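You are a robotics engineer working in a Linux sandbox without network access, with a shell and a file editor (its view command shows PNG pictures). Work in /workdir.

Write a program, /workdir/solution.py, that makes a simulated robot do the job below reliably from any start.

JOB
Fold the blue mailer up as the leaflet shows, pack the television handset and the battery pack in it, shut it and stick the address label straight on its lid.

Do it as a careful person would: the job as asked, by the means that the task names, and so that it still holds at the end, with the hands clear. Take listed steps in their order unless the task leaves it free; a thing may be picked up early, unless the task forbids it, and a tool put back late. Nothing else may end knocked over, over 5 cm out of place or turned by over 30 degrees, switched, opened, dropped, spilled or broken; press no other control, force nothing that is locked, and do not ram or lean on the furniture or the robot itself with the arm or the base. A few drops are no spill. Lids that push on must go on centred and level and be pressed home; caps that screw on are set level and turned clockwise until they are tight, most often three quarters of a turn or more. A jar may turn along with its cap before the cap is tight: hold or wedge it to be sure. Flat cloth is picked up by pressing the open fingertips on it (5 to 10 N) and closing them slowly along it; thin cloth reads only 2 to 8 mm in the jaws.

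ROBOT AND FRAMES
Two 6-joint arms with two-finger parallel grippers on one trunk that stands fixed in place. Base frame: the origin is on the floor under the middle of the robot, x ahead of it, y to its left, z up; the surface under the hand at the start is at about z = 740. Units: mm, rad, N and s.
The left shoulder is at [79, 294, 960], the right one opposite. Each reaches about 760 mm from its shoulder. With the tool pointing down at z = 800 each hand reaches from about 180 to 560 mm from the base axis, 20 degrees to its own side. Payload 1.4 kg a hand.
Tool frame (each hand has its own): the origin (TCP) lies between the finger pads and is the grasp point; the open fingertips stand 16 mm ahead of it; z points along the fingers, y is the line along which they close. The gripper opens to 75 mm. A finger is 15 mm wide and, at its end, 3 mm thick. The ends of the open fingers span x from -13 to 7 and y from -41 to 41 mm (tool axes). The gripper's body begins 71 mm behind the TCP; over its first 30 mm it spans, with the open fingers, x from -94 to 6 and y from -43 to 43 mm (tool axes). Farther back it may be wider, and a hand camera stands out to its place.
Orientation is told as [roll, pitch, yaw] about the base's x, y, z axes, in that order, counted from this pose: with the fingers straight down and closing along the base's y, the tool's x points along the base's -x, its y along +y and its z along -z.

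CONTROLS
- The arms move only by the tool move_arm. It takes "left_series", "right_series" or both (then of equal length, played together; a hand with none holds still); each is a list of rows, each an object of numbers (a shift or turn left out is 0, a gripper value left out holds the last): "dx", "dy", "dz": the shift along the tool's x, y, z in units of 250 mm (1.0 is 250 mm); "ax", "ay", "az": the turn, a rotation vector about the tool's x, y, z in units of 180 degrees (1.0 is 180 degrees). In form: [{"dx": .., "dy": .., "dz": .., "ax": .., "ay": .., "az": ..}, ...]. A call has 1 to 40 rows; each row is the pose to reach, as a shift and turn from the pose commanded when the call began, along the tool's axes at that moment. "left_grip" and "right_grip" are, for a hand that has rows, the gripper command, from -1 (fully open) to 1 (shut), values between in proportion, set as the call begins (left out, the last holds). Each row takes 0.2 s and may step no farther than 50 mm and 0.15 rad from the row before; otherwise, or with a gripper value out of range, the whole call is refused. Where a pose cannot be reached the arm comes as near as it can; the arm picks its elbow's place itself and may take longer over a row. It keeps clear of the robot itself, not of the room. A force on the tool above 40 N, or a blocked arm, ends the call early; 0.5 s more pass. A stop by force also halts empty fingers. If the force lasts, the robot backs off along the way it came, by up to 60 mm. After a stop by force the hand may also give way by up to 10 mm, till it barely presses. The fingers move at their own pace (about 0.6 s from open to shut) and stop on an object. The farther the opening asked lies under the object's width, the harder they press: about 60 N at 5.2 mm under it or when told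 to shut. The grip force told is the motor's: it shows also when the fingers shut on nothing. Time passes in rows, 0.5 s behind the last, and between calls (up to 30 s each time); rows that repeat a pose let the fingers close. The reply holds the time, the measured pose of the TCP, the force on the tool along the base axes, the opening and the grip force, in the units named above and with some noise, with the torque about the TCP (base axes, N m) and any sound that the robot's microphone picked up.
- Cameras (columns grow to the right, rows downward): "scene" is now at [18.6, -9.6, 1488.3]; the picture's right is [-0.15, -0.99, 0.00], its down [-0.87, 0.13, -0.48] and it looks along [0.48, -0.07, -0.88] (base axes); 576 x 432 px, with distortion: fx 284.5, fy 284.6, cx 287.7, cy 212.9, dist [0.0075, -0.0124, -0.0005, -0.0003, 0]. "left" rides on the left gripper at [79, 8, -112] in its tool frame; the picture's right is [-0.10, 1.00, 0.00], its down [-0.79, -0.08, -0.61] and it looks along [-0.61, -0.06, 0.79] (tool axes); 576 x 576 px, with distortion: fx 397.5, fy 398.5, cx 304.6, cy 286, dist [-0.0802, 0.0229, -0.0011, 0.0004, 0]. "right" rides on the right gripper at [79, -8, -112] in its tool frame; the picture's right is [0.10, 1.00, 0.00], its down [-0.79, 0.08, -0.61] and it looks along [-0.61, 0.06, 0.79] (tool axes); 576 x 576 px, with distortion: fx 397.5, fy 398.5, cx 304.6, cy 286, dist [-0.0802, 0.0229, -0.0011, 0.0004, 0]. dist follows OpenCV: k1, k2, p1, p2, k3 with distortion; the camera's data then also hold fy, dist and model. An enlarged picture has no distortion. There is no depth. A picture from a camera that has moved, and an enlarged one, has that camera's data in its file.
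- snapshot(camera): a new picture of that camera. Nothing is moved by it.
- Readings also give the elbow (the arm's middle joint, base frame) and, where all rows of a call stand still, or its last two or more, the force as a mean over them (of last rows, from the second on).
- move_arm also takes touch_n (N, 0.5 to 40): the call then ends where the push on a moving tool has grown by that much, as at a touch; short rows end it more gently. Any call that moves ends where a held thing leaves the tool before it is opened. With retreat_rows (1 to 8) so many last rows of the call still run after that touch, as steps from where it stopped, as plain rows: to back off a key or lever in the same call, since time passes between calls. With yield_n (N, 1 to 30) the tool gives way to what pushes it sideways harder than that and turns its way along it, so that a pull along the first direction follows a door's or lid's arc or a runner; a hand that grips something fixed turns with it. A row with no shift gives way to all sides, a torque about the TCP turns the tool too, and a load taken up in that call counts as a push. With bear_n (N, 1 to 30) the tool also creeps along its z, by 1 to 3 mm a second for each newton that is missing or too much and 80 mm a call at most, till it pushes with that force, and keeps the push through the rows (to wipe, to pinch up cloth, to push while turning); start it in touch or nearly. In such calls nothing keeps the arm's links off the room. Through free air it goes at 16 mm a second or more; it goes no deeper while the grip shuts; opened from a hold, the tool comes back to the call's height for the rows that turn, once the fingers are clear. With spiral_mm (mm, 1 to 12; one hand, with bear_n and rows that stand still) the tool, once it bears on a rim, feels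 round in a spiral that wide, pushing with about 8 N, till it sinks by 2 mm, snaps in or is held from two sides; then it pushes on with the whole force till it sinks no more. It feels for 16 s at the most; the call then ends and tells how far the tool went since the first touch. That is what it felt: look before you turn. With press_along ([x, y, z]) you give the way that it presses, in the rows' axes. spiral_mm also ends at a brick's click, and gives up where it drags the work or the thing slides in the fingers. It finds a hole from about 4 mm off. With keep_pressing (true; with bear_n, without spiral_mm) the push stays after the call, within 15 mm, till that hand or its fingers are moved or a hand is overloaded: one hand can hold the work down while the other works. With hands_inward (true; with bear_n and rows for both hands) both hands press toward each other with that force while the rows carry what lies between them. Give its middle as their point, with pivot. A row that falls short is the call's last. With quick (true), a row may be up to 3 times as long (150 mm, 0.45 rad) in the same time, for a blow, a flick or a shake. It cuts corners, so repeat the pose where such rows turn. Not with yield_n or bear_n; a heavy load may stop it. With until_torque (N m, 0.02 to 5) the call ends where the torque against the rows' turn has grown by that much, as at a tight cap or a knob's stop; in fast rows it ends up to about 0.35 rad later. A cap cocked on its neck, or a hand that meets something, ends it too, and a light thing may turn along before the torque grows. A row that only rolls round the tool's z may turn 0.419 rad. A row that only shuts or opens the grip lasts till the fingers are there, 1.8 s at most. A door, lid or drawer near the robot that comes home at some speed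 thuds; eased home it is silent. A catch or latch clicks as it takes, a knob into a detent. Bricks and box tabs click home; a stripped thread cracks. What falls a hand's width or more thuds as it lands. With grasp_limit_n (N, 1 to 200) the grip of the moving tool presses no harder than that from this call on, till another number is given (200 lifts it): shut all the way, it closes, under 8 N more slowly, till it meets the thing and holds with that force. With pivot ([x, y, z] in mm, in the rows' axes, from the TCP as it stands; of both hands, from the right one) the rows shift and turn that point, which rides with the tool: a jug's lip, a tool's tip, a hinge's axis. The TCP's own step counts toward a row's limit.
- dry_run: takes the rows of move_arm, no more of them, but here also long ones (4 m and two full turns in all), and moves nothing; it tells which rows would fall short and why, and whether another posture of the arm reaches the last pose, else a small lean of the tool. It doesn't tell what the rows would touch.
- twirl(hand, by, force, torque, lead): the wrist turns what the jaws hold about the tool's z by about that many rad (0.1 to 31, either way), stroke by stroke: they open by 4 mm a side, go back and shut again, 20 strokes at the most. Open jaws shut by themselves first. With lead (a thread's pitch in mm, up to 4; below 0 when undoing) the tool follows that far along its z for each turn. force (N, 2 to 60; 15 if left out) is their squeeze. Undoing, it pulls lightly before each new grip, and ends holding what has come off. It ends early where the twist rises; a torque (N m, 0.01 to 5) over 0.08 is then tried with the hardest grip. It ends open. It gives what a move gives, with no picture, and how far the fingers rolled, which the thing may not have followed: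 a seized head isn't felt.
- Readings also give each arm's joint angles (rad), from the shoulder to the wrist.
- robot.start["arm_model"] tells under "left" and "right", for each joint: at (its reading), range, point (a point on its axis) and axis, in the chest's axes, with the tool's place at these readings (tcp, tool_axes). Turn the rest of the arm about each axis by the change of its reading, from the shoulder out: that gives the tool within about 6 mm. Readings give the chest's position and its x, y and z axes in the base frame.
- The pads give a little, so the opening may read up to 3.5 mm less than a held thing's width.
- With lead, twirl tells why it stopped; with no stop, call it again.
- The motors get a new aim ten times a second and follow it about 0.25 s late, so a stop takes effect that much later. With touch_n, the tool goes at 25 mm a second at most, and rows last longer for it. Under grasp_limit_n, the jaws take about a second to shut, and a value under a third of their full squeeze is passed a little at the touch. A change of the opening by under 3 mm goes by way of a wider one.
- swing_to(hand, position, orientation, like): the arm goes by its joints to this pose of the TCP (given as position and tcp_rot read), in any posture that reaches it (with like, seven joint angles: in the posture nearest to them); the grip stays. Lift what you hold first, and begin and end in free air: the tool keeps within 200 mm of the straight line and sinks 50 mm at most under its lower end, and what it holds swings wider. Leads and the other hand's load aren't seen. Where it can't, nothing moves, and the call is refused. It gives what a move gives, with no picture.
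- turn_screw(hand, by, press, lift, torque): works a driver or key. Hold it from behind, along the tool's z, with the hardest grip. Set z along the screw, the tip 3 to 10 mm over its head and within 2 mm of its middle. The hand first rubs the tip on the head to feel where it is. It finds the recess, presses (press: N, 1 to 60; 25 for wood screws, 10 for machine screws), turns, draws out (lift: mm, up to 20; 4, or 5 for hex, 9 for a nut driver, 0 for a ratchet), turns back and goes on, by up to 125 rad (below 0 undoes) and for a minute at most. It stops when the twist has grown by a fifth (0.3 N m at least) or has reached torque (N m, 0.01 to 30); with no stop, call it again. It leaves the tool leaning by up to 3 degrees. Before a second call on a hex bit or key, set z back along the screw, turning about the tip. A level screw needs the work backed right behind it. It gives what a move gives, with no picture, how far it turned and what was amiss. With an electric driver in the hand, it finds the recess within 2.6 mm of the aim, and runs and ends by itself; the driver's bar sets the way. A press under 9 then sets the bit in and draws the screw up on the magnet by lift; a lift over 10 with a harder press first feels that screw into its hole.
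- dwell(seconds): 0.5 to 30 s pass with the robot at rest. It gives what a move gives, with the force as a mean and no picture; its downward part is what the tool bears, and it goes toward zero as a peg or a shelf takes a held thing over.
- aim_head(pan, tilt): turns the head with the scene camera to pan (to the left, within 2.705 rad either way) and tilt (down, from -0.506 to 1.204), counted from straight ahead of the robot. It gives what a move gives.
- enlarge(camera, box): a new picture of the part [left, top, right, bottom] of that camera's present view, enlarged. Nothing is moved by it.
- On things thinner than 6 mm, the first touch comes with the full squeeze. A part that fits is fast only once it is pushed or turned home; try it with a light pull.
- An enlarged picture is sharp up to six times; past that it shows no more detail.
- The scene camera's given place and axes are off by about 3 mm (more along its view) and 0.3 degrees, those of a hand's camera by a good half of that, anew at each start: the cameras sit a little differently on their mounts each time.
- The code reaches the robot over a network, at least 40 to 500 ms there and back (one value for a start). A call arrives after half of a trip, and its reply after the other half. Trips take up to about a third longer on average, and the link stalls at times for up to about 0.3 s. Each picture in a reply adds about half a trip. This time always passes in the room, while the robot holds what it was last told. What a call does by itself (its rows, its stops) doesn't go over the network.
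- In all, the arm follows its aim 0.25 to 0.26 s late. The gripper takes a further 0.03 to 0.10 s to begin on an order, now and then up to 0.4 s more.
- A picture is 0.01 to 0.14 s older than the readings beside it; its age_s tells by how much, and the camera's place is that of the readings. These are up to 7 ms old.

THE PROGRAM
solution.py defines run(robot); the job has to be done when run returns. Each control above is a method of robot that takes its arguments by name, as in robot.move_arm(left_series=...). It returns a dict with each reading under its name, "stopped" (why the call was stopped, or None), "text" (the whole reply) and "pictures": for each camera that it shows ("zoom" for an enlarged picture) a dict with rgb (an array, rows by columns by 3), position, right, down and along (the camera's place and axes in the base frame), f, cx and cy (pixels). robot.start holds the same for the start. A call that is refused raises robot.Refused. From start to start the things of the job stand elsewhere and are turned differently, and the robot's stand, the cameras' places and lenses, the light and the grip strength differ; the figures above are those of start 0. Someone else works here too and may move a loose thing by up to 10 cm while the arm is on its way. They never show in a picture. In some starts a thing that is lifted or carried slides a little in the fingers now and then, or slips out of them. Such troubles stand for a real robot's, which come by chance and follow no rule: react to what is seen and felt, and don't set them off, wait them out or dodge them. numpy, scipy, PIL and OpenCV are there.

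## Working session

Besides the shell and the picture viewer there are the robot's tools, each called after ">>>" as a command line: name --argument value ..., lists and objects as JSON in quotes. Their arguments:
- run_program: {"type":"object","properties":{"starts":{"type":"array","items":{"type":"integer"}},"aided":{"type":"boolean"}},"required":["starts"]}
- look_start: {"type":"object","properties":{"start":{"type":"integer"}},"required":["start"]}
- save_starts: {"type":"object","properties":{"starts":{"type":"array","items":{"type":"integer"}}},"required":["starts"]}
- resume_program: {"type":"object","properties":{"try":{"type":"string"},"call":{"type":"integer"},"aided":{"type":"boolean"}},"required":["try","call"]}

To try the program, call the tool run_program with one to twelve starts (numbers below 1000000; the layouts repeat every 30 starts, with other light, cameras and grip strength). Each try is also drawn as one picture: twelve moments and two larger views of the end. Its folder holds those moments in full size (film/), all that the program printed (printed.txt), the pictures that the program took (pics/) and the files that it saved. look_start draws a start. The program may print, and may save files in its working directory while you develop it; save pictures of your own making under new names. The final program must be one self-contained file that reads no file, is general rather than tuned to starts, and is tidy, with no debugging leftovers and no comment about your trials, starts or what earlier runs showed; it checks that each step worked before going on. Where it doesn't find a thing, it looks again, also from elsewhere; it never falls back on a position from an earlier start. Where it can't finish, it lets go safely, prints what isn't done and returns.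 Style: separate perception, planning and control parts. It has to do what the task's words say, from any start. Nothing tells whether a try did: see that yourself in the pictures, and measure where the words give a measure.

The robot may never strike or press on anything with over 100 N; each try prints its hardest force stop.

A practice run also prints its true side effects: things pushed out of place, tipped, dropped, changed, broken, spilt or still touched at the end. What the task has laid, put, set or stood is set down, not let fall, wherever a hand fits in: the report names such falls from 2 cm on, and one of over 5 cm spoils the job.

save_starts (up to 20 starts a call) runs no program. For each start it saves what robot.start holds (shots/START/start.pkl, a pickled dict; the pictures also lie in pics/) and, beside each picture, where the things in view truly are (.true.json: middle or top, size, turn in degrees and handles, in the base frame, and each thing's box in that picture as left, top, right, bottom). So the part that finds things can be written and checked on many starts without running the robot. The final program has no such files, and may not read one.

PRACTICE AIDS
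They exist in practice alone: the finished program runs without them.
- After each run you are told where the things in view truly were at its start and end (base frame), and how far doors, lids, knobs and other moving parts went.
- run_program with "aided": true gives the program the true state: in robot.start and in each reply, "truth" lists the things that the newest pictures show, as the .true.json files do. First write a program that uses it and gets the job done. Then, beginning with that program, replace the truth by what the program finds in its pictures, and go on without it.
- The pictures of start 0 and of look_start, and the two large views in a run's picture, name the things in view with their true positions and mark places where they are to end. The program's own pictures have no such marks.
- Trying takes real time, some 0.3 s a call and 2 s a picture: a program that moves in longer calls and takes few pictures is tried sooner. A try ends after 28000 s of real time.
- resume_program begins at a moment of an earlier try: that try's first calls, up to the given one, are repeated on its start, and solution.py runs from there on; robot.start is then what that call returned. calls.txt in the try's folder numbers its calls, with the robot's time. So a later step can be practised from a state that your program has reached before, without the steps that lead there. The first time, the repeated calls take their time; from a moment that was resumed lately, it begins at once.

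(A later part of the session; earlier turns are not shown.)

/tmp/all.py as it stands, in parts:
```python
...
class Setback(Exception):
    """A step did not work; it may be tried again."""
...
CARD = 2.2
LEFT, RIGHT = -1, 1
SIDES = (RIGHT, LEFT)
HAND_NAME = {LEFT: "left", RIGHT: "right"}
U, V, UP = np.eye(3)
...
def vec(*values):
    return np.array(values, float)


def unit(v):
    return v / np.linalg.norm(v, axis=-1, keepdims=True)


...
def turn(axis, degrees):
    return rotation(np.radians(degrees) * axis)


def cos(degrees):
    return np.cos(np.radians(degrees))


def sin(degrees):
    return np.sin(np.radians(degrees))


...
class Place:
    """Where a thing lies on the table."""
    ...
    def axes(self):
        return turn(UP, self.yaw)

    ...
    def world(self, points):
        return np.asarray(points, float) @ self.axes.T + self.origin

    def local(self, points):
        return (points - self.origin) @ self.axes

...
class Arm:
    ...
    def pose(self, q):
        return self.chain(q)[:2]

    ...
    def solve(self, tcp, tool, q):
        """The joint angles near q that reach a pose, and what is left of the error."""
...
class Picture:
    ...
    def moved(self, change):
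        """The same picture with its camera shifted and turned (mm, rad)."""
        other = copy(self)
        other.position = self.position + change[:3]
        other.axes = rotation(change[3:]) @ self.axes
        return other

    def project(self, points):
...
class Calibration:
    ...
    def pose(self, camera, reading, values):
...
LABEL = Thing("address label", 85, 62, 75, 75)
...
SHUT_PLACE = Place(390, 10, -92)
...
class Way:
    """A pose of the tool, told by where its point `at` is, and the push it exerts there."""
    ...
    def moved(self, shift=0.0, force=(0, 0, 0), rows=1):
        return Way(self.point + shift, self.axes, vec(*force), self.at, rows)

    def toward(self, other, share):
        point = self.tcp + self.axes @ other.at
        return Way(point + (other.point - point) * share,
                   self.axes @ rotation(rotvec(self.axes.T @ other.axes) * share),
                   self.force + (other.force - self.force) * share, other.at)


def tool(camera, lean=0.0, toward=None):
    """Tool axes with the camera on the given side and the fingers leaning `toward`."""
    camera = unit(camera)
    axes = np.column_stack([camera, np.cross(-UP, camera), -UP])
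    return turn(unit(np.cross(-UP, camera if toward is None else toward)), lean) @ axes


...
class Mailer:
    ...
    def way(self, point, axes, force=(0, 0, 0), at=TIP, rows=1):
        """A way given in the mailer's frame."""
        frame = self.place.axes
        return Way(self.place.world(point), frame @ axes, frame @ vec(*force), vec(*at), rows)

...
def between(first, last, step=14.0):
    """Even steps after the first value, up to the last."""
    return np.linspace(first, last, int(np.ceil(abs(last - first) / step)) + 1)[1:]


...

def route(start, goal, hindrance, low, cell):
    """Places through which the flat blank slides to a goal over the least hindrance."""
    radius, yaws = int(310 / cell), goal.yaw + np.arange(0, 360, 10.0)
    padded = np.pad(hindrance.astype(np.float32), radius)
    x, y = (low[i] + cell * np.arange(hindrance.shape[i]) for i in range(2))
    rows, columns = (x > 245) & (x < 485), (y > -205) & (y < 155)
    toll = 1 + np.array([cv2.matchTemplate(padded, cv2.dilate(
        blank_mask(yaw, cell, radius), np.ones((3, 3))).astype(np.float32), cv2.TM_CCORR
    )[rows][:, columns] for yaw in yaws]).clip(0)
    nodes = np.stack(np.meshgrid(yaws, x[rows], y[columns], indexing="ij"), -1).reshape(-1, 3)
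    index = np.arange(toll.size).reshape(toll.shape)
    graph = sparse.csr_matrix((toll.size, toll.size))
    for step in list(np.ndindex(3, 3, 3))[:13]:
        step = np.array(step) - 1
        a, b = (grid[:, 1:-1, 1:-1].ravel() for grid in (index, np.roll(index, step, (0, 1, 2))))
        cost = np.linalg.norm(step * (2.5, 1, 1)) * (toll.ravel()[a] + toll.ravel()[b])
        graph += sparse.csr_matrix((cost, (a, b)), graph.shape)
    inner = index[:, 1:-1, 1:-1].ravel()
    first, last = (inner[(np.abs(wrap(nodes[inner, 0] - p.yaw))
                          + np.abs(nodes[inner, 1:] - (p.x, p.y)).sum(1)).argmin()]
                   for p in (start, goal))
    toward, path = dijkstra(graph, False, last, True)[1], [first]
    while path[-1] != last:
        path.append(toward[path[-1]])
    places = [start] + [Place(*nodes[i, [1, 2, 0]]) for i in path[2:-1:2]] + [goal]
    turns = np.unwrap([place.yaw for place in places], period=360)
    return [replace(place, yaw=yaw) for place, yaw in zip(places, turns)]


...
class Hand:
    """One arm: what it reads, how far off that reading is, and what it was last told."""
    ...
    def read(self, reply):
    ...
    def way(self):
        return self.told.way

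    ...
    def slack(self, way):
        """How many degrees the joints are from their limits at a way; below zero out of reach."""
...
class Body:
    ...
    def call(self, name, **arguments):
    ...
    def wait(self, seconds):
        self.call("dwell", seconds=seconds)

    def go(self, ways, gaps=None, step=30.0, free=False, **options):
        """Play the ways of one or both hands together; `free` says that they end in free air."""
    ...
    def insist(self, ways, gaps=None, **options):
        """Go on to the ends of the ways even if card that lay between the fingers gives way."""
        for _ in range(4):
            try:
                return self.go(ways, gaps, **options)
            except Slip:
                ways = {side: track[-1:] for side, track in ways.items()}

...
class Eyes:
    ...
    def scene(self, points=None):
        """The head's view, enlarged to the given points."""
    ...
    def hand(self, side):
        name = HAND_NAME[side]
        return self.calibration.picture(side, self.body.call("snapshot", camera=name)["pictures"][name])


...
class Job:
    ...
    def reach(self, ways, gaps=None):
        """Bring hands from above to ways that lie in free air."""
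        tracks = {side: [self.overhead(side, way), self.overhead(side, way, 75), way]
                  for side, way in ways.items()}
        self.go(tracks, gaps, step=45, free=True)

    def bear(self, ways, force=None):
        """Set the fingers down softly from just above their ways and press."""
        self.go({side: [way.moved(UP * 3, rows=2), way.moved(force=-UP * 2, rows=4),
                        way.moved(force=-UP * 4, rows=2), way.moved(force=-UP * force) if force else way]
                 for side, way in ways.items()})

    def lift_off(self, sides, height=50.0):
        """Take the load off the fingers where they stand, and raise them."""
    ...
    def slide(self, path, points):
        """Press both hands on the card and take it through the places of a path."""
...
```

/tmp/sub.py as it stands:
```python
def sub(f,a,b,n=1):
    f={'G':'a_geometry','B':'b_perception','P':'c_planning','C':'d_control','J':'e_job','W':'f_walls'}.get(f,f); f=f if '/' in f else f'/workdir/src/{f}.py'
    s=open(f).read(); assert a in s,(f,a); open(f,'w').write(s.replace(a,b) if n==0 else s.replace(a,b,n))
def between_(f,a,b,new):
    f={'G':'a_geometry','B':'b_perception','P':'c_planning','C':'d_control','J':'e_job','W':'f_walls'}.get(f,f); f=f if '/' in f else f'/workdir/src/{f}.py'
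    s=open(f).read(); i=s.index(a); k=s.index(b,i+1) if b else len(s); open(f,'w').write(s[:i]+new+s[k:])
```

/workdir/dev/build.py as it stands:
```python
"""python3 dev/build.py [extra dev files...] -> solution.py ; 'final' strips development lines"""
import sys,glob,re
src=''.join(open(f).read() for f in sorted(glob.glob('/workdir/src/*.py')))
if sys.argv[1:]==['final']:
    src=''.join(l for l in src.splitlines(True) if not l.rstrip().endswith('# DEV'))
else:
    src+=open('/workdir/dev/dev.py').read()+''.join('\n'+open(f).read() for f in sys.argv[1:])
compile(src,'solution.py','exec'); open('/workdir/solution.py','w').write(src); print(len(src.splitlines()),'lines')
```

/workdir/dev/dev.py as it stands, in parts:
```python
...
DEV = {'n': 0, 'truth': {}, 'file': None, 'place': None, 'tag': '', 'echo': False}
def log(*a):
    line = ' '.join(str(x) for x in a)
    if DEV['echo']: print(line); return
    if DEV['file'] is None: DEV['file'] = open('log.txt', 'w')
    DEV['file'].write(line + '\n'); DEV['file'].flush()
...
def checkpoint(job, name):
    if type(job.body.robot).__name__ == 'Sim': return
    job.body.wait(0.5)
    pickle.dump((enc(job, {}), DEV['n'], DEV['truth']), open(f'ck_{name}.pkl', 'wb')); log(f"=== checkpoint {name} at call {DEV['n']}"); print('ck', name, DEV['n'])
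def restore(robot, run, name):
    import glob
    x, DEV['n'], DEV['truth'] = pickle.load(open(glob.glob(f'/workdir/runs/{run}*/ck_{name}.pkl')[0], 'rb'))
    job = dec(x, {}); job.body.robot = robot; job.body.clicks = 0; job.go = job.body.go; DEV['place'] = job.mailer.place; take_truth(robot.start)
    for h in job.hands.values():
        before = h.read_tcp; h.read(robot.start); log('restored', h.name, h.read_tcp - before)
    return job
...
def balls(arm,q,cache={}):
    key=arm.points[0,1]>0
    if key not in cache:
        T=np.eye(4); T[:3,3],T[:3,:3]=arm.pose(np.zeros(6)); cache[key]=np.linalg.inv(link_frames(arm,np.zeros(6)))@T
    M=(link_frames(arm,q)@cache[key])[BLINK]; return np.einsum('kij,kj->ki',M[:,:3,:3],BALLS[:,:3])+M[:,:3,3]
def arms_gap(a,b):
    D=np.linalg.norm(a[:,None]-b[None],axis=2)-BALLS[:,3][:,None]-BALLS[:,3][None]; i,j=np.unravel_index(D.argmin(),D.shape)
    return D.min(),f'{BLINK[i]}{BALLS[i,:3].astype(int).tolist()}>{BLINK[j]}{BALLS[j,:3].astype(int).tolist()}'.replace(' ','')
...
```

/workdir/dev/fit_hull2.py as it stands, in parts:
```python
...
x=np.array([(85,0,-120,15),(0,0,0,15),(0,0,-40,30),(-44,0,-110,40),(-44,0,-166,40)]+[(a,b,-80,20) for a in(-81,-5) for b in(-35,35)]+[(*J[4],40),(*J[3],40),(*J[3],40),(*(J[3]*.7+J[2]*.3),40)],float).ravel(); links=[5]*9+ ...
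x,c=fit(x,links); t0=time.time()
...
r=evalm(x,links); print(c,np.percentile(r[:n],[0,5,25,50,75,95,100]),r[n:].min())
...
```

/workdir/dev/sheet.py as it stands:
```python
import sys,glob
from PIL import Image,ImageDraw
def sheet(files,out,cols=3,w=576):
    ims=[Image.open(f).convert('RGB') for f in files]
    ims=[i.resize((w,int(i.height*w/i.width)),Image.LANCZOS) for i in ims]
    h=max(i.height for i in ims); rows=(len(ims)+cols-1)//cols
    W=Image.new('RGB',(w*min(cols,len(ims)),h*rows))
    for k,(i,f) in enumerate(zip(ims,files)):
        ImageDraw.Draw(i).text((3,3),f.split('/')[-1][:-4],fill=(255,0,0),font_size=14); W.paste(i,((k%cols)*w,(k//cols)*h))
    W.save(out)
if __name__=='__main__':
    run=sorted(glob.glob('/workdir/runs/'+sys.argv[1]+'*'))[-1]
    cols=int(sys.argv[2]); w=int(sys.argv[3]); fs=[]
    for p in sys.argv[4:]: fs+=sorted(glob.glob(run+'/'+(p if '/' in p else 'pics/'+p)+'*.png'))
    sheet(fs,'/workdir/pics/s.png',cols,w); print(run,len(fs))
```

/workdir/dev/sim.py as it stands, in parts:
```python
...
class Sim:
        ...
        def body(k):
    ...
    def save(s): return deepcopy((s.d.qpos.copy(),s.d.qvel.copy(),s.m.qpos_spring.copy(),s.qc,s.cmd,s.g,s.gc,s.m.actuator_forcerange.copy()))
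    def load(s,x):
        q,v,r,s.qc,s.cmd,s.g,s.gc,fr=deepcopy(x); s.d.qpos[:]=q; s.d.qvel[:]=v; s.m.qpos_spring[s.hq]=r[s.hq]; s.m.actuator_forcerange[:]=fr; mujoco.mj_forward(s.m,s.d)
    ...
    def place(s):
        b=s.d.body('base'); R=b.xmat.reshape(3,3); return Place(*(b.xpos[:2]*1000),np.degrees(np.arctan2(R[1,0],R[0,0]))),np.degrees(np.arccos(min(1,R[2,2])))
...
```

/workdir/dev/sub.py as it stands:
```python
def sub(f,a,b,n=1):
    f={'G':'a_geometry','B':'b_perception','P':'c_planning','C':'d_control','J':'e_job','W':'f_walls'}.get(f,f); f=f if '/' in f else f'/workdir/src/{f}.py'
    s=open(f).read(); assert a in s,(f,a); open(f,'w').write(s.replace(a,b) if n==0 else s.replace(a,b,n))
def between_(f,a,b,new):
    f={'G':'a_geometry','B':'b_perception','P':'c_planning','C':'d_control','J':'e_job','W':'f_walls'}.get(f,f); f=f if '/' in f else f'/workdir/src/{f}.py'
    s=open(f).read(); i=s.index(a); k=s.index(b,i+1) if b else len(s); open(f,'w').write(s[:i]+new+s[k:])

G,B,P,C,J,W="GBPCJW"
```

View /workdir/pics/s.png

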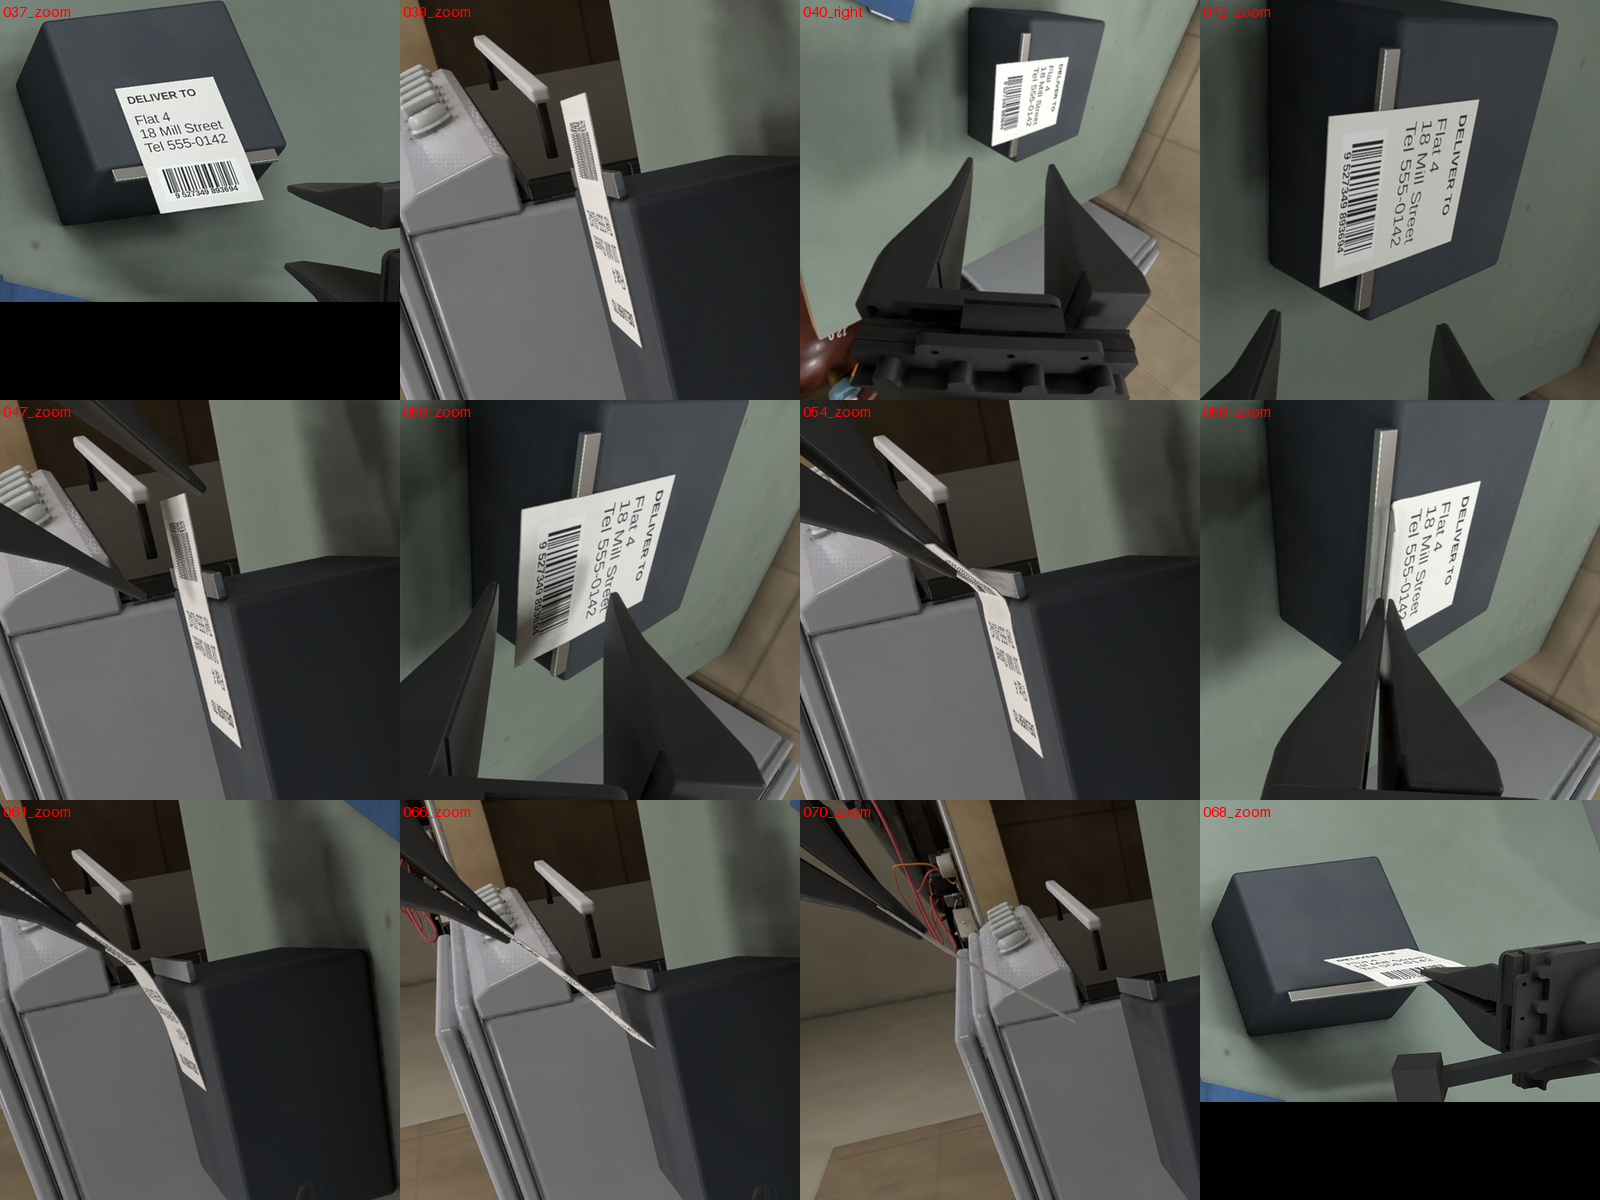

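```bash
cd /workdir; cat > /tmp/t17.py <<'E'
exec(open('/workdir/dev/h.py').read())
import json
st=pickle.load(open('/workdir/shots/7/start.pkl','rb')); H={s:Hand(s,st) for s in SIDES}
def ax(phi,pitch,cam): return tool(-U*cam,90-pitch,V)@turn(V,phi)
L=[]
for n in range(20):
    T={t['name']:t for t in json.load(open(f'/workdir/shots/{n}/pics/000_scene.true.json'))['things']}; l=T['address label']; L.append(Place(*l['centre'][:2],l['yaw']))
L+= [Place(290,-290,-120),Place(290,-290,-55),Place(290,-520,-120),Place(290,-520,-55),Place(480,-520,-120),Place(480,-520,-55),Place(480,-280,-120),Place(480,-280,-55)]
B=[Place(390,10,-92),Place(375,10,-85),Place(405,10,-100),Place(400,-30,-90)]
f=lambda x:'#' if x>10 else '+' if x>3 else '.'
for pitch in (45,55):
  for cam in (1,-1):
    for phi in (-50,-35,-20,0,20,35,50):
        a=ax(phi,pitch,cam)
        s=[min(H[RIGHT].slack(w),H[RIGHT].slack(w.moved(-35*w.axes@UP)),H[RIGHT].slack(w.moved(70*UP))) for w in (Mailer(p,{}).way((0,-28,75),a) for p in L)]
        b=[min(H[RIGHT].slack(Mailer(p,{}).way(q,a)) for q in((22,-4,120),(22,-60,66))) for p in B]
        print(pitch,cam,phi,(a@UP).round(1),''.join(map(f,s)),''.join(map(f,b)))
E
python3 /tmp/t17.py
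```

```text
45 1 -50 [ 0.8  0.5 -0.5] ..#..#....+#......#......#.# ....
45 1 -35 [ 0.6  0.6 -0.6] ..#..+.+..+#...+..##....+#.# ....
45 1 -20 [ 0.3  0.7 -0.7] #.#.+#.+.###.+.#.+#+....##.# ....
45 1 0 [ 0.   0.7 -0.7] #.#.###+.####+.#.###....##.# ....
45 1 20 [-0.3  0.7 -0.7] #.#.##++.##.##.#.###.#..#.+# ....
45 1 35 [-0.6  0.6 -0.6] +.+.####+##.##.#.#.#.#..#.## .+.+
45 1 50 [-0.8  0.5 -0.5] ...+.+#.#...+#.#...#.+..#.#. ++.#
45 -1 -50 [-0.8  0.5 -0.5] ......#...................#. ####
45 -1 -35 [-0.6  0.6 -0.6] ......+.................#.#. ####
45 -1 -20 [-0.3  0.7 -0.7] ......++.....+.#...+....#.#. ####
45 -1 0 [ 0.   0.7 -0.7] .....+#+#....+.##..+....#.#. ####
45 -1 20 [ 0.3  0.7 -0.7] .#...+###.+..#+##..#+...#.#+ ####
45 -1 35 [ 0.6  0.6 -0.6] .#+..####.+..####..##.#.#.## .#.#
45 -1 50 [ 0.8  0.5 -0.5] .##.#####+#.+###+++#+.#.#..# ....
55 1 -50 [ 0.8  0.4 -0.5] ..#.+#....##.....+#......#.# ....
55 1 -35 [ 0.6  0.5 -0.7] +.#.+#.+.+##..++.+##..#.+#.# ....
55 1 -20 [ 0.3  0.5 -0.8] #+#.##.#.###+#+#.###..+.##.# ....
55 1 0 [ 0.   0.6 -0.8] #+#.####+#####+#.###.#.###.# ....
55 1 20 [-0.3  0.5 -0.8] #.#+####+##.##.#.###.#..#.+# ....
55 1 35 [-0.6  0.5 -0.7] +#.########.##+#+#.#.#..#.## .+.+
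55 1 50 [-0.8  0.4 -0.5] .#.+.+###...+#+#+..#.+..#.#. .+.+
55 -1 -50 [-0.8  0.4 -0.5] ......#.+.................#. ####
55 -1 -35 [-0.6  0.5 -0.7] ......#.+....+..........#.#. ####
55 -1 -20 [-0.3  0.5 -0.8] .+....##+....#.#+..+....#.#. ####
55 -1 0 [ 0.   0.6 -0.8] .+...+###....#+##..#+.+.#.#. ####
55 -1 20 [ 0.3  0.5 -0.8] .#..+####+#..####+.##.#.#.#+ ####
55 -1 35 [ 0.6  0.5 -0.7] .#+.+####+#.+####+.##.#.#.## .+.+
55 -1 50 [ 0.8  0.4 -0.5] .#+.#####+#.####+#.#+.#.#..# ....
```

```bash
cd /workdir; cat > /tmp/t18.py <<'E'
exec(open('/workdir/dev/h.py').read())
st=pickle.load(open('/workdir/shots/7/start.pkl','rb')); H={s:Hand(s,st) for s in SIDES}
def ax(pitch,cam): return tool(-U*cam,90-pitch,V)
def Q(h,w):
    q=h.arm.home; s=Way(*h.arm.pose(q),at=np.zeros(3))
    for t in(.3,.6,1): x=s.toward(w,t); q=h.arm.solve(x.tcp,x.axes,q)[0]
    return q
for cam,Bs in((1,[(380,-20,-60),(380,-50,-60),(400,-50,-55),(380,-20,-50),(400,-20,-50),(360,-40,-50)]),(-1,[(390,10,-92),(375,10,-85),(405,10,-100),(390,-20,-90)])):
  for B in Bs:
    m=Mailer(Place(*B),{}); a=ax(45,cam); r=m.way((22,-22,66),a)
    o=f"{cam} {B} R {min(H[RIGHT].slack(m.way(q,a)) for q in((22,-4,130),(22,-22,66),(22,-70,70))):.0f}"
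    for c,lean,tw in((-U,35,U),(-V,40,U),(-U,45,U-.3*V),(-U-V,45,U-.3*V),(-U+V*.5,40,U-.5*V)):
        l=m.way((22,12,62),tool(c,lean,unit(tw)))
        o+=f" | {H[LEFT].slack(l):.0f},{arms_gap(balls(H[LEFT].arm,Q(H[LEFT],l)),balls(H[RIGHT].arm,Q(H[RIGHT],r)))[0]:.0f}"
    o+=' wipe '+str([round(min(H[RIGHT].slack(m.way((u,v,62),tool(c,10,V))) for u in(0,45) for v in(-45,45))) for c in(U,-U,-V)])
    print(o)
E
python3 /tmp/t18.py
```

```text
1 (380, -20, -60) R 15 | 70,35 | 49,22 | 60,46 | 58,25 | 59,27 wipe [39, 22, 36]
1 (380, -50, -60) R 11 | 76,35 | 46,22 | 62,46 | 60,25 | 60,30 wipe [36, 26, 40]
1 (400, -50, -55) R 18 | 77,16 | 43,22 | 65,35 | 62,25 | 62,34 wipe [29, 33, 37]
1 (380, -20, -50) R 18 | 68,15 | 40,22 | 61,35 | 61,25 | 64,33 wipe [29, 33, 36]
1 (400, -20, -50) R 23 | 73,11 | 41,22 | 65,32 | 63,25 | 63,30 wipe [27, 34, 32]
1 (360, -40, -50) R 13 | 68,20 | 36,22 | 59,39 | 59,25 | 66,36 wipe [29, 33, 41]
-1 (390, 10, -92) R 34 | 59,23 | 52,11 | 44,30 | 44,29 | 33,35 wipe [31, -69, 30]
-1 (375, 10, -85) R 15 | 63,23 | 55,11 | 46,30 | 45,29 | 43,35 wipe [34, -46, 33]
-1 (405, 10, -100) R 44 | 54,23 | 50,11 | 35,30 | 28,29 | 22,35 wipe [26, -96, 27]
-1 (390, -20, -90) R 35 | 61,23 | 54,11 | 45,30 | 45,29 | 39,35 wipe [36, -49, 35]
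```

```bash
cd /workdir; cat > dev/r12.py <<'E'
def peek(j,tag,pts,cams=(LEFT,)):
    j.eyes.scene(pts)
    for s in cams:
        p=j.eyes.hand(s); px=p.project(pts); lo=np.clip(px.min(0)-10,0,500); hi=np.clip(px.max(0)+10,lo+60,576)
        j.body.call('enlarge',camera=HAND_NAME[s],box=np.r_[lo,hi].round().astype(int).tolist())
    t=DEV['truth']['address label']; P=DEV['place']
    log('##',tag,P.local(vec(*t['centre'])+vec(*j.bias[:2],0)).round(),t['yaw']-P.yaw,t['tilt'],t['foot_top_z'],t['size'])
def around(p,r=70): return p+np.array([(a,b,c) for a in(-r,r) for b in(-r,r) for c in(-r,r)])*0.8
@guarded
def run(robot):
    DEV['quiet']=('scene','hand','park','checkpoint','watch','calibrate','reach','peek'); DEV['plan']=1
    j=restore(robot,'079','held')
    m=Mailer(Place(365,-40,-58),{}); DEV['place']=m.place; W=CARD; ax=tool(-U,45,V); Lf=66
    arc=lambda a,f=0: m.way((22,42.5-(Lf-1.5*(1-a/48))*cos(a),W+3+Lf*sin(a)),ax,-f*UP)
    pts=around(m.place.world((22,0,20)),70)
    press=m.way((22,14,W),tool(-U,45,unit(U-0.3*V)))
    j.go({LEFT:[press.moved(m.place.axes@vec(-110,30,50))]},step=45,free=True)
    j.go({RIGHT:[arc(48).moved(UP*70),arc(48).moved(UP*12)]},step=30,free=True); peek(j,'above',pts)
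    j.go({RIGHT:[arc(a) for a in(48,40,32,24)]},step=5); peek(j,'half',pts)
    j.go({RIGHT:[arc(a) for a in(16,8,2)]+[arc(0,2)]},step=5); peek(j,'down',pts)
    j.go({LEFT:[press.moved(UP*22)]},free=True); j.bear({LEFT:press},6); peek(j,'pressed',pts); checkpoint(j,'pressed')
    w=j.hands[RIGHT].way
    j.go({RIGHT:[w.moved(UP*4,rows=4)]},{RIGHT:14}); peek(j,'open',pts)
    j.go({RIGHT:[w.moved(m.place.axes@vec(0,-12,5))]},step=4); peek(j,'back12',pts)
    j.go({RIGHT:[w.moved(m.place.axes@vec(0,-34,5)),w.moved(m.place.axes@vec(0,-45,25))]},step=5); peek(j,'back',pts)
    j.go({RIGHT:[w.moved(m.place.axes@vec(40,-70,70))]}); j.lift_off([LEFT]); j.go({LEFT:[press.moved(m.place.axes@vec(-110,30,30))]}); j.body.wait(2); peek(j,'free',pts); checkpoint(j,'laid')
E
python3 dev/build.py dev/aided.py dev/r12.py
```

```text
1914 lines
```

>>> resume_program --try "079_start19" --call 61 --aided true

```text
start 19: the program ran to its end; ended at 111 s after 39 calls; force stops 0; side effects: none; picture: runs/080_start19/film.png
truly, at the start (base frame, mm): blue mailer middle [344.0, -33.0, 741.0], turned -100.0 degrees; television handset middle [586.0, 404.0, 749.0], turned -23.0 degrees; blue mailer inside top [348.0, -34.0, 743.0], turned -100.0 degrees; battery pack middle [577.0, 236.0, 748.0], turned 178.0 degrees; address label middle [426.0, -299.0, 815.0], turned -80.0 degrees; blue mailer right outer wall middle [321.0, -160.0, 741.0], turned to -0.0 degrees (shut 90.0, open 0.0); blue mailer right front ear middle [241.0, -135.0, 741.0], turned to -0.0 degrees (shut 90.0, open 0.0); blue mailer right wall top middle [315.0, -193.0, 741.0], turned to 0.0 degrees (shut 90.0, open 0.0); blue mailer front wall middle [261.0, -18.0, 741.0], turned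 to -0.0 degrees (shut 90.0, open 0.0); blue mailer right back ear middle [405.0, -165.0, 741.0], turned to 0.0 degrees (shut 90.0, open 0.0); blue mailer right inner wall middle [310.0, -226.0, 741.0], turned to 0.0 degrees (shut 90.0, open 0.0); blue mailer back wall middle [427.0, -48.0, 741.0], turned to -0.0 degrees (shut 90.0, open 0.0); blue mailer left front ear middle [283.0, 98.0, 741.0], turned to -0.0 degrees (shut 90.0, open 0.0); blue mailer left inner wall middle [379.0, 160.0, 741.0], turned to 0.0 degrees (shut 90.0, open 0.0); blue mailer left wall top middle [373.0, 127.0, 741.0], turned to 0.0 degrees (shut 90.0, open 0.0); blue mailer left outer wall middle [367.0, 94.0, 741.0], turned to -0.0 degrees (shut 90.0, open 0.0)
truly, at the end (base frame, mm): blue mailer middle [350.0, -29.0, 741.0], turned -100.0 degrees; television handset middle [586.0, 404.0, 749.0], turned -23.0 degrees; blue mailer inside top [354.0, -29.0, 743.0], turned -100.0 degrees; battery pack middle [577.0, 236.0, 748.0], turned 178.0 degrees; address label middle [386.0, -50.0, 744.0], turned -58.0 degrees; blue mailer left outer wall middle [372.0, 98.0, 742.0], turned to 0.0 degrees (shut 90.0, open 0.0); blue mailer left wall top middle [378.0, 132.0, 742.0], turned to 0.0 degrees (shut 90.0, open 0.0); blue mailer left front ear middle [289.0, 103.0, 742.0], turned to 0.0 degrees (shut 90.0, open 0.0); blue mailer right outer wall middle [328.0, -156.0, 742.0], turned to 0.0 degrees (shut 90.0, open 0.0); blue mailer right wall top middle [322.0, -189.0, 742.0], turned to -0.0 degrees (shut 90.0, open 0.0); blue mailer left back ear middle [452.0, 74.0, 742.0], turned to 0.0 degrees (shut 90.0, open 0.0); blue mailer left inner wall middle [384.0, 165.0, 742.0], turned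 to -0.0 degrees (shut 90.0, open 0.0); blue mailer right front ear middle [248.0, -131.0, 742.0], turned to 0.0 degrees (shut 90.0, open 0.0); blue mailer right inner wall middle [316.0, -222.0, 742.0], turned to -0.0 degrees (shut 90.0, open 0.0); blue mailer front wall middle [267.0, -14.0, 742.0], turned to 0.0 degrees (shut 90.0, open 0.0); blue mailer right back ear middle [411.0, -160.0, 742.0], turned to 0.0 degrees (shut 90.0, open 0.0)
truly, parts that move: blue mailer right outer wall turns from 90 (shut) to 0 (open) degrees: -0 at the start, -0 to -0 on the way, 0 at the end; blue mailer right front ear turns from 90 (shut) to 0 (open) degrees: -0 at the start, -0 to -0 on the way, 0 at the end; blue mailer right wall top turns from 90 (shut) to 0 (open) degrees: 0 at the start, 0 to 0 on the way, -0 at the end; blue mailer front wall turns from 90 (shut) to 0 (open) degrees: -0 at the start, -0 to -0 on the way, 0 at the end; blue mailer right back ear turns from 90 (shut) to 0 (open) degrees: 0 at the start, 0 to 0 on the way, 0 at the end; blue mailer right inner wall turns from 90 (shut) to 0 (open) degrees: 0 at the start, 0 to 0 on the way, -0 at the end; blue mailer back wall turns from 90 (shut) to 0 (open) degrees: -0 at the start, -0 to -0 on the way, 0 at the end; blue mailer left front ear turns from 90 (shut) to 0 (open) degrees: -0 at the start, -0 to -0 on the way, 0 at the end
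ck pressed 80
ck laid 100
```

```bash
cd /workdir; cut -c1-220 runs/080*/log.txt; python3 dev/sheet.py 080 6 300 '*zoom'
```

```text
restored right [ 0.   0.2 -0.1]
restored left [0.  0.  0.1]
[62] run<run t=72 |l[-88  41  53] P[-1.   0.4  1.1] g0 plan[-88  44  52][0 0 0] box(344,-33,-100,t0)
[63] run<run t=75 |r[22 -5 65] P[-0.2  0.4 -0.7] g0 plan[22 -2 66][0 0 0]
## above [19. 12. 44.] 0.0 50 [752.0, 817.0] [62.0, 85.0, 0.0]
[67] run<run t=79 |r[ 21 -18  30] P[ 1.  -3.4  3.3] g0 plan[ 22 -17  32][0 0 0]
## half [19.  9. 22.] 0.0 24 [743.0, 781.0] [62.0, 85.0, 0.0]
[71] run<run t=82 |r[ 21 -15  11] P[ 0.7 -2.5 -0.9] g0 plan[ 22 -22   5][ 0  0 -2] box(350,-29,-100,t0)
## down [18. 14. 13.] 0.0 1 [743.0, 763.0] [62.0, 85.0, 0.0]
[75] run<run t=85 |l[24 15 25] P[ 0.6  0.  -0.9] g0 plan[22 14 24][0 0 0] box(350,-28,-100,t0)
[76] bear<run t=88 |l[24 14  5] P[-0.4 -0.  -5.4] g0 plan[22 14  2][ 0  0 -6]
## pressed [18. 14. 13.] 0.0 0 [743.0, 763.0] [62.0, 85.0, 0.0]
=== checkpoint pressed at call 80
[81] run<run t=92 |r[ 21 -19  11] P[ 1.  -3.   2.9] g14 plan[ 22 -22   9][0 0 0] box(350,-29,-100,t0)
## open [18. 11.  8.] 0.0 0 [743.0, 753.0] [62.0, 85.0, 0.0]
[85] run<run t=95 |r[ 21 -34  10] P[ 0.3 -0.9  0.6] g14 plan[ 22 -34  10][0 0 0]
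## back12 [18. 10.  4.] 0.0 0 [743.0, 745.0] [62.0, 85.0, 0.0]
[89] run<run t=99 |r[ 22 -65  31] P[ 0.1 -0.1 -0.3] g14 plan[ 22 -67  30][0 0 0]
## back [18. 10.  4.] 0.0 0 [743.0, 745.0] [62.0, 85.0, 0.0]
[93] run<run t=102 |r[ 62 -92  76] P[-0.6  2.2 -2.1] g14 plan[ 62 -92  75][0 0 0]
[94] lift_off<run t=104 |l[26 14 56] P[-0.7  0.1  0.6] g0 plan[24 14 55][0 0 0]
[95] run<run t=106 |l[-89  43  31] P[ 0.  -0.1 -0.5] g0 plan[-88  44  32][0 0 0]
[96] run<run t=109
## free [18. 10.  4.] 0.0 0 [743.0, 745.0] [62.0, 85.0, 0.0]
=== checkpoint laid at call 100
real time 90
/workdir/runs/080_start19 16
```

View /workdir/pics/s.png

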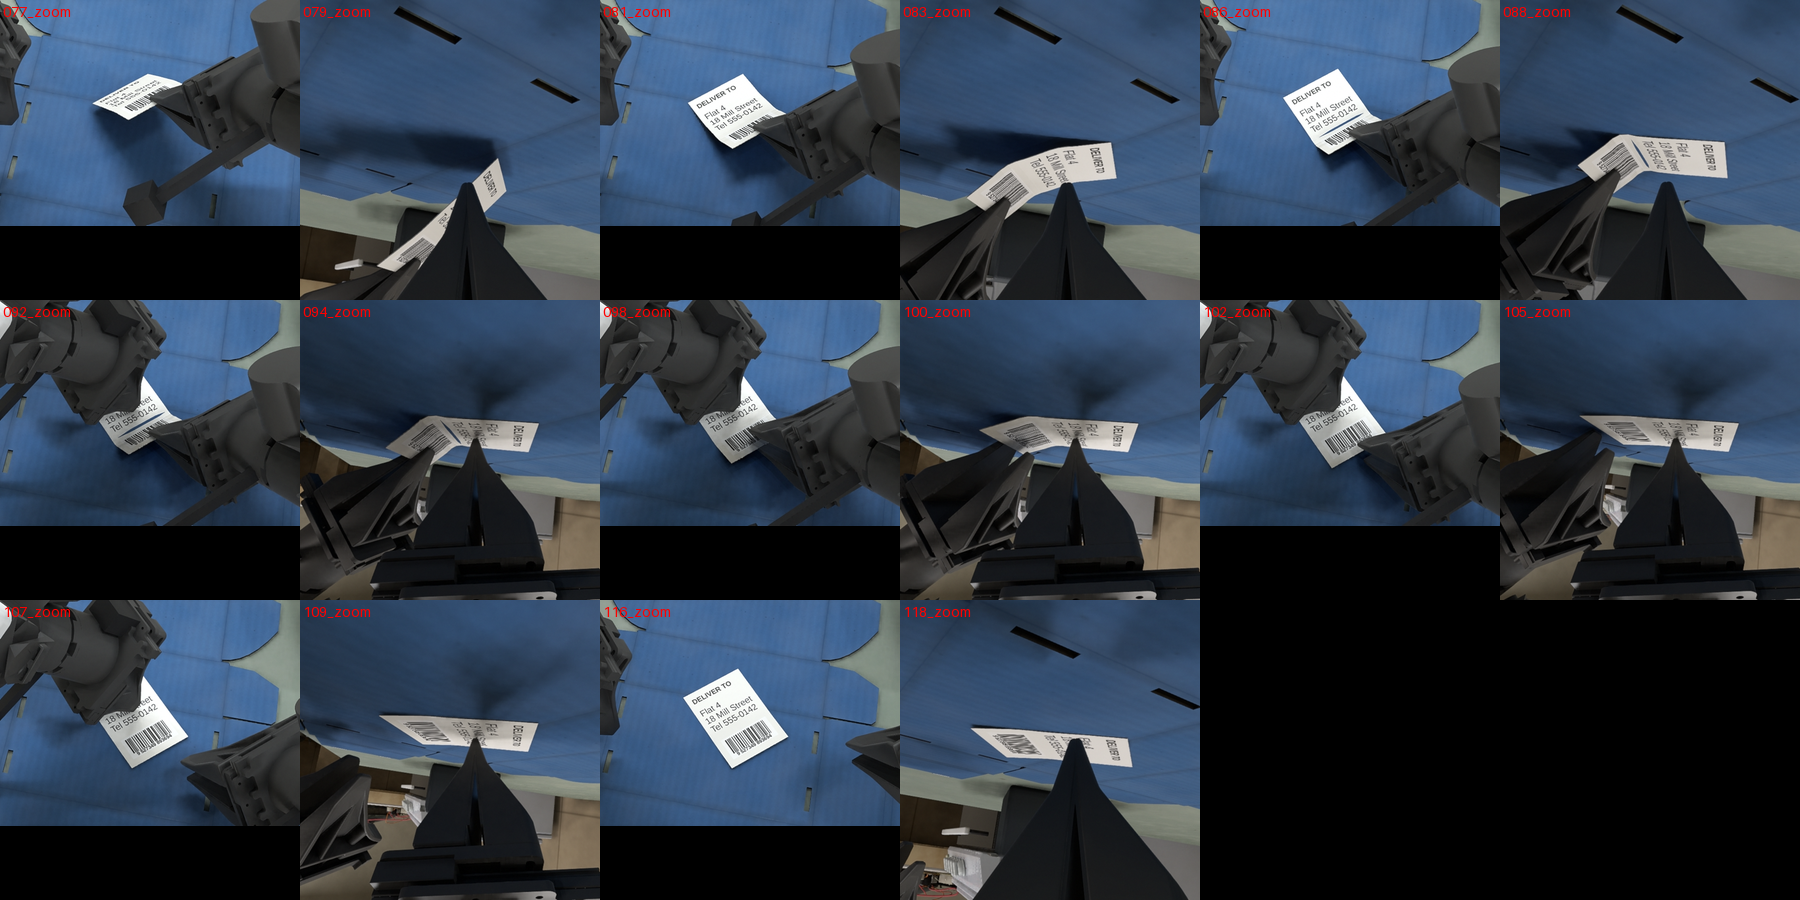

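```bash
cd /workdir; python3 - <<'E'
exec(open('/workdir/dev/sub.py').read())
sub(P,'def route(start, goal','''LabelGrasp = namedtuple("LabelGrasp", "camera pitch skew")
LABEL_SPOT = vec(22, 0, 61)         # the label's middle on the shut lid, as the leaflet shows it
LABEL_FREE = 67.0                   # how much of the label stands out of the fingers


def label_grasps():
    """Grasps of the label's free end, each with a place for the box; the easiest come first."""
    places = (SHUT_PLACE, Place(395, -15, -72), Place(395, -25, -55), Place(395, -30, -42))
    options = [(LabelGrasp(camera, pitch, skew), place) for camera in SIDES for pitch in (42, 50, 58)
               for skew in (0, 18, -18, 34, -34) for place in places]
    return sorted(options, key=lambda o: o[0].pitch + 0.3 * abs(o[0].skew) + 0.15 * (o[1].yaw + 92))


def at_label(grasp, pitch):
    """Tool axes of fingers that slope down along the label, one above it and one below."""
    return tool(grasp.camera * U, 90 - pitch, V) @ turn(V, grasp.skew)


def on_label(label, grasp):
    """Ways to the label's free end: before it, astride it, lifting it, and shut on it."""
    frame, axes = Mailer(replace(label, yaw=label.yaw + 90), {}), at_label(grasp, grasp.pitch)
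    along = vec(0, cos(grasp.pitch), -sin(grasp.pitch))
    astride, bend = vec(0, -28, LABEL.top), vec(0, -15, LABEL.top)
    return [frame.way(point, axes) for point in (astride - 45 * along, astride, astride + 7 * UP, bend - 10 * along)]


def laying_label(mailer, grasp, slope):
    """The fingers with the label, whose far end stays on the lid as its slope lessens."""
    chord = LABEL_FREE - 1.5 * (1 - slope / 46)
    return mailer.way(LABEL_SPOT + vec(0, LABEL.length / 2 - chord * cos(slope), 3 + chord * sin(slope)),
                      at_label(grasp, 42))


def route(start, goal''')
open('/workdir/src/h_label.py','w').write('''
    # ---- the label ----

    def choose_label_grasp(self, label):
        """A grasp that the right hand reaches both at the feeder and at the box, and the box's place."""
        slack = self.hands[RIGHT].slack
        for grasp, place in label_grasps():
            ways = on_label(label, grasp)
            ways += [ways[-1].moved(70 * UP)] + [laying_label(Mailer(place, {}), grasp, a) for a in (46, 10)]
            if all(slack(way) > 6 for way in ways):
                return grasp, place
        raise Setback("the label is out of reach")

    def turn_box(self, goal):
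        self.slide([self.mailer.place, goal], {side: vec(76 * side, 0, LABEL_SPOT[2]) for side in SIDES})

    def take_label(self, label, grasp):
        before, astride, lifting, shut = on_label(label, grasp)
        self.go({RIGHT: [before.moved(UP * 40), before]}, {RIGHT: 40}, step=45, free=True)
        self.go({RIGHT: [astride.moved(rows=3)]}, step=12)
        self.go({RIGHT: [lifting.moved(rows=2)]}, {RIGHT: 22})
        self.go({RIGHT: [shut.moved(rows=5)]}, {RIGHT: 0}, grasp_limit_n=200)
        self.go({RIGHT: [shut.moved(label.axes @ vec(24, 0, 75))]}, step=7)

    def lay_label(self, grasp):
        """Set the label's far end on the lid, roll it down and pin it while the fingers leave."""
        mailer, back = self.mailer, self.mailer.place.axes @ -V
        above = laying_label(mailer, grasp, 46)
        pin = mailer.way(LABEL_SPOT + 18 * V, tool(-U, 45, unit(U - 0.3 * V)))
        self.go({RIGHT: [above.moved(UP * 45), above.moved(UP * 12)],
                 LEFT: [pin.moved(mailer.place.axes @ vec(-110, 30, 60))]}, {LEFT: 0}, free=True)
        self.go({RIGHT: [above] + [laying_label(mailer, grasp, slope) for slope in between(46, 11, 8)]}, step=5)
        self.go({LEFT: [pin.moved(UP * 22)]}, free=True)
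        self.bear({LEFT: pin}, 7)
        DEV.get("hook", lambda *_: 0)("pinned")  # DEV
        way = self.hands[RIGHT].way
        self.body.insist({RIGHT: [way.moved(rows=3)]}, {RIGHT: 14})
        self.body.insist({RIGHT: [way.moved(back * 26), way.moved(back * 36 + UP * 25)]}, step=6)
        self.lift_off(SIDES, 35)

    def rub_label(self, middle):
        """Hold the box and stroke the label down, lane by lane from its middle."""
        mailer = self.mailer
        holder = mailer.way((-66, 0, LABEL_SPOT[2]), tool(-U, 40, U))
        ways = [mailer.way(middle + vec(u, v, 0), tool(U, 0), -5 * UP) for u, v in (
            (0, 10), (0, -37), (21, -37), (21, 37), (0, 37), (0, 10), (0, 37), (-21, 37), (-21, -37))]
        self.reach({LEFT: holder.moved(UP * 16), RIGHT: ways[0].moved(UP * 16)}, dict.fromkeys(SIDES, 0))
        self.bear({LEFT: holder, RIGHT: ways[0]}, 7)
        self.go({RIGHT: ways}, step=12)
        self.lift_off(SIDES)
''')
E
cat > /tmp/t19.py <<'E'
exec(open('/workdir/dev/h.py').read())
import json,time
sim=Sim(Place(400,0,-90),[]); j=Job(sim)
L=[]
for n in range(20):
    T={t['name']:t for t in json.load(open(f'/workdir/shots/{n}/pics/000_scene.true.json'))['things']}; l=T['address label']; L.append(Place(*l['centre'][:2],l['yaw']))
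L+= [Place(290,-290,-120),Place(290,-290,-55),Place(290,-520,-120),Place(290,-520,-55),Place(480,-520,-120),Place(480,-520,-55),Place(480,-280,-120),Place(480,-280,-55)]
for i,l in enumerate(L):
    t=time.time()
    try: r=j.choose_label_grasp(replace(l,yaw=l.yaw-90)); r=tuple(r[0]),r[1].yaw
    except Setback as e: r=e
    print(i,l.x,l.y,l.yaw,r,round(time.time()-t,1))
E
python3 /tmp/t19.py
```

```text
0 371.0 -361.0 -59.0 ((-1, 42, 0), -72) 0.1
1 335.0 -378.0 -108.0 ((1, 42, 18), -92) 0.1
2 475.0 -355.0 -59.0 ((-1, 42, 0), -72) 0.1
3 296.0 -366.0 -75.0 ((-1, 58, 18), -72) 0.7
4 372.0 -452.0 -86.0 ((-1, 42, 0), -72) 0.1
5 402.0 -470.0 -95.0 ((1, 42, 0), -92) 0.0
6 429.0 -281.0 -106.0 ((1, 42, 0), -92) 0.0
7 358.0 -464.0 -115.0 ((1, 42, 18), -92) 0.0
8 361.0 -296.0 -107.0 ((1, 42, 0), -92) 0.0
9 348.0 -474.0 -86.0 ((-1, 42, 0), -72) 0.1
10 412.0 -429.0 -83.0 ((-1, 42, 0), -72) 0.1
11 383.0 -522.0 -57.0 ((-1, 42, 0), -72) 0.1
12 346.0 -385.0 -78.0 ((-1, 42, 0), -72) 0.1
13 413.0 -287.0 -89.0 ((1, 42, 18), -92) 0.0
14 327.0 -414.0 -104.0 ((1, 42, 34), -72) 0.3
15 425.0 -375.0 -100.0 ((1, 42, 0), -92) 0.0
16 357.0 -322.0 -121.0 ((1, 42, 0), -92) 0.0
17 388.0 -365.0 -69.0 ((-1, 42, 0), -72) 0.1
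18 480.0 -360.0 -54.0 ((-1, 42, 0), -72) 0.1
19 426.0 -299.0 -80.0 ((-1, 42, 0), -72) 0.0
20 290 -290 -120 ((1, 42, 34), -72) 0.3
21 290 -290 -55 ((-1, 50, 0), -72) 0.3
22 290 -520 -120 ((1, 42, 34), -72) 0.3
23 290 -520 -55 ((-1, 50, 0), -72) 0.3
24 480 -520 -120 ((1, 42, 0), -92) 0.0
25 480 -520 -55 ((-1, 42, 0), -72) 0.1
26 480 -280 -120 ((1, 42, 0), -92) 0.0
27 480 -280 -55 ((-1, 42, 0), -72) 0.1
```

```bash
cd /workdir; python3 - <<'E'
import sys; sys.path.insert(0,'dev')
from PIL import Image,ImageDraw
ims=[]
for n in range(20):
    im=Image.open(f'shots/{n}/pics/000_scene.png').convert('RGB').crop((0,10,576,330)).resize((400,222),Image.LANCZOS); ImageDraw.Draw(im).text((3,3),str(n),fill=(255,0,0),font_size=16); ims.append(im)
W=Image.new('RGB',(1600,222*5))
for k,i in enumerate(ims): W.paste(i,(k%4*400,k//4*222))
W.save('pics/s.png')
E
tail -n 30 runs/043*/solution.py; cut -c1-200 runs/043*/log.txt | grep -v '^\[' | head -30; grep -l square_up runs/0[2-4]*/solution.py | head -20
```

```text
Job.look = aided_look
def shot(j,tag='',cams=()):
    p=j.mailer.place; n0=DEV['n']; j.eyes.scene(p.world([(u,v,w) for u in(-140,140) for v in(60,200) for w in(40,170)])); j.eyes.scene(p.world([(u,v,w) for u in(-240,240) for v in(-120,230) for w in(0,150)]))
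    for s in cams: j.eyes.hand(s)
    t=true_place(); b=j.bias; j.mailer=Mailer(Place(t.x+b[0],t.y+b[1],t.yaw+b[2]),true_angles()); DEV['place']=j.mailer.place; DEV['age']=DEV['n']-n0; log('##',tag,truth_text()); DEV['age']=0
def watch(j,tag,ck=True):
    j.go({s:[watching(j.mailer,s)] for s in SIDES},step=45,free=True); shot(j,tag,SIDES)
    DEV.setdefault('data',[]).append((tag,DEV['n'],deepcopy(DEV['truth']))); pickle.dump(DEV['data'],open('data.pkl','wb'))
    if ck: checkpoint(j,tag)
    return j.mailer.angles
from copy import deepcopy

@guarded
def run(robot):
    DEV['quiet']=('scene','hand','park','checkpoint','lift_off','bear','watch','calibrate','reach')
    j=restore(robot,'040','flat')
    j.open_wing(); shot(j,'wing')
    j.raise_lid()
    if watch(j,'lid0',False)['back']<35: return
    j.shift_to(WORK_PLACE)
    watch(j,'lid')
    j.fold_back_wall()
    if watch(j,'back')['back']<70: return
    j.fold_front_wall()
    if watch(j,'front')['front']<70: return
    for s in (LEFT,RIGHT): j.fold_ears(s,('front','back'))
    A=watch(j,'ears')
    if min(A[w+' ear',s] for w in('front','back') for s in SIDES)<70: return
    DEV['hook']=lambda tag: shot(j,tag,(RIGHT,LEFT))
    j.roll_side_wall(LEFT); watch(j,'sideL')
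restored right [-0.1 -0.2  0.1]
restored left [-0.2 -0.2 -0.8]
##  box(301,71,-89,t0) Rw=6
##  box(301,72,-89,t0) Rw=30
## wing box(301,72,-89,t0) Rw=30
## lid0 box(300,72,-89,t0) B=47? Rw=28
## lid box(398,72,-91,t0) B=47? Rw=28?
=== checkpoint lid at call 92
## back box(398,73,-91,t0) B=84? L=-34? Rbe=-19? Rw=23 Lbe=-19?
=== checkpoint back at call 110
   NEAR {'arms': (7, 15, '4[-118,0,-165]>5[-114,85,-103]'), 'left trunk': (2, 22)}
   NEAR {'left trunk': (2, 9)}
      > left hand out of reach, approached as far as the arm can: row 4 (row 4: the arm would meet the other arm; short by 6.0 mm and 0.017 rad) box(399,73,-91,t0) Lbe=-19
Traceback (most recent call last):
  File "solution.py", line 1434, in run
    try: f(robot)
         ~^^^^^^^
  File "solution.py", line 1523, in run
    j.fold_front_wall()
    ~~~~~~~~~~~~~~~~~^^
  File "solution.py", line 1315, in fold_front_wall
    self.pry(LEFT, "front", FRONT_EDGE, turn(U, -3) @ tool(heading(145)), holder, 17)
    ~~~~~~~~^^^^^^^^^^^^^^^^^^^^^^^^^^^^^^^^^^^^^^^^^^^^^^^^^^^^^^^^^^^^^^^^^^^^^^^^^
  File "solution.py", line 1158, in pry
    self.stroke(side, name, edge, axes, inward)
    ~~~~~~~~~~~^^^^^^^^^^^^^^^^^^^^^^^^^^^^^^^^
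  File "solution.py", line 1174, in stroke
    self.go({side: [way(rest).moved(force=way(rest).force + 2 * inward - 3 * UP, rows=6)]})
    ~~~~~~~^^^^^^^^^^^^^^^^^^^^^^^^^^^^^^^^^^^^^^^^^^^^^^^^^^^^^^^^^^^^^^^^^^^^^^^^^^^^^^^^
  File "solution.py", line 1013, in go
runs/023_start15/solution.py
runs/024_start15/solution.py
runs/025_start15/solution.py
runs/026_start15/solution.py
runs/027_start15/solution.py
runs/028_start15/solution.py
runs/029_start15/solution.py
runs/030_start15/solution.py
runs/031_start15/solution.py
runs/032_start15/solution.py
runs/033_start15/solution.py
runs/034_start15/solution.py
runs/035_start15/solution.py
runs/036_start15/solution.py
runs/037_start15/solution.py
runs/039_start19/solution.py
runs/040_start19/solution.py
runs/041_start19/solution.py
runs/042_start19/solution.py
runs/043_start19/solution.py
```

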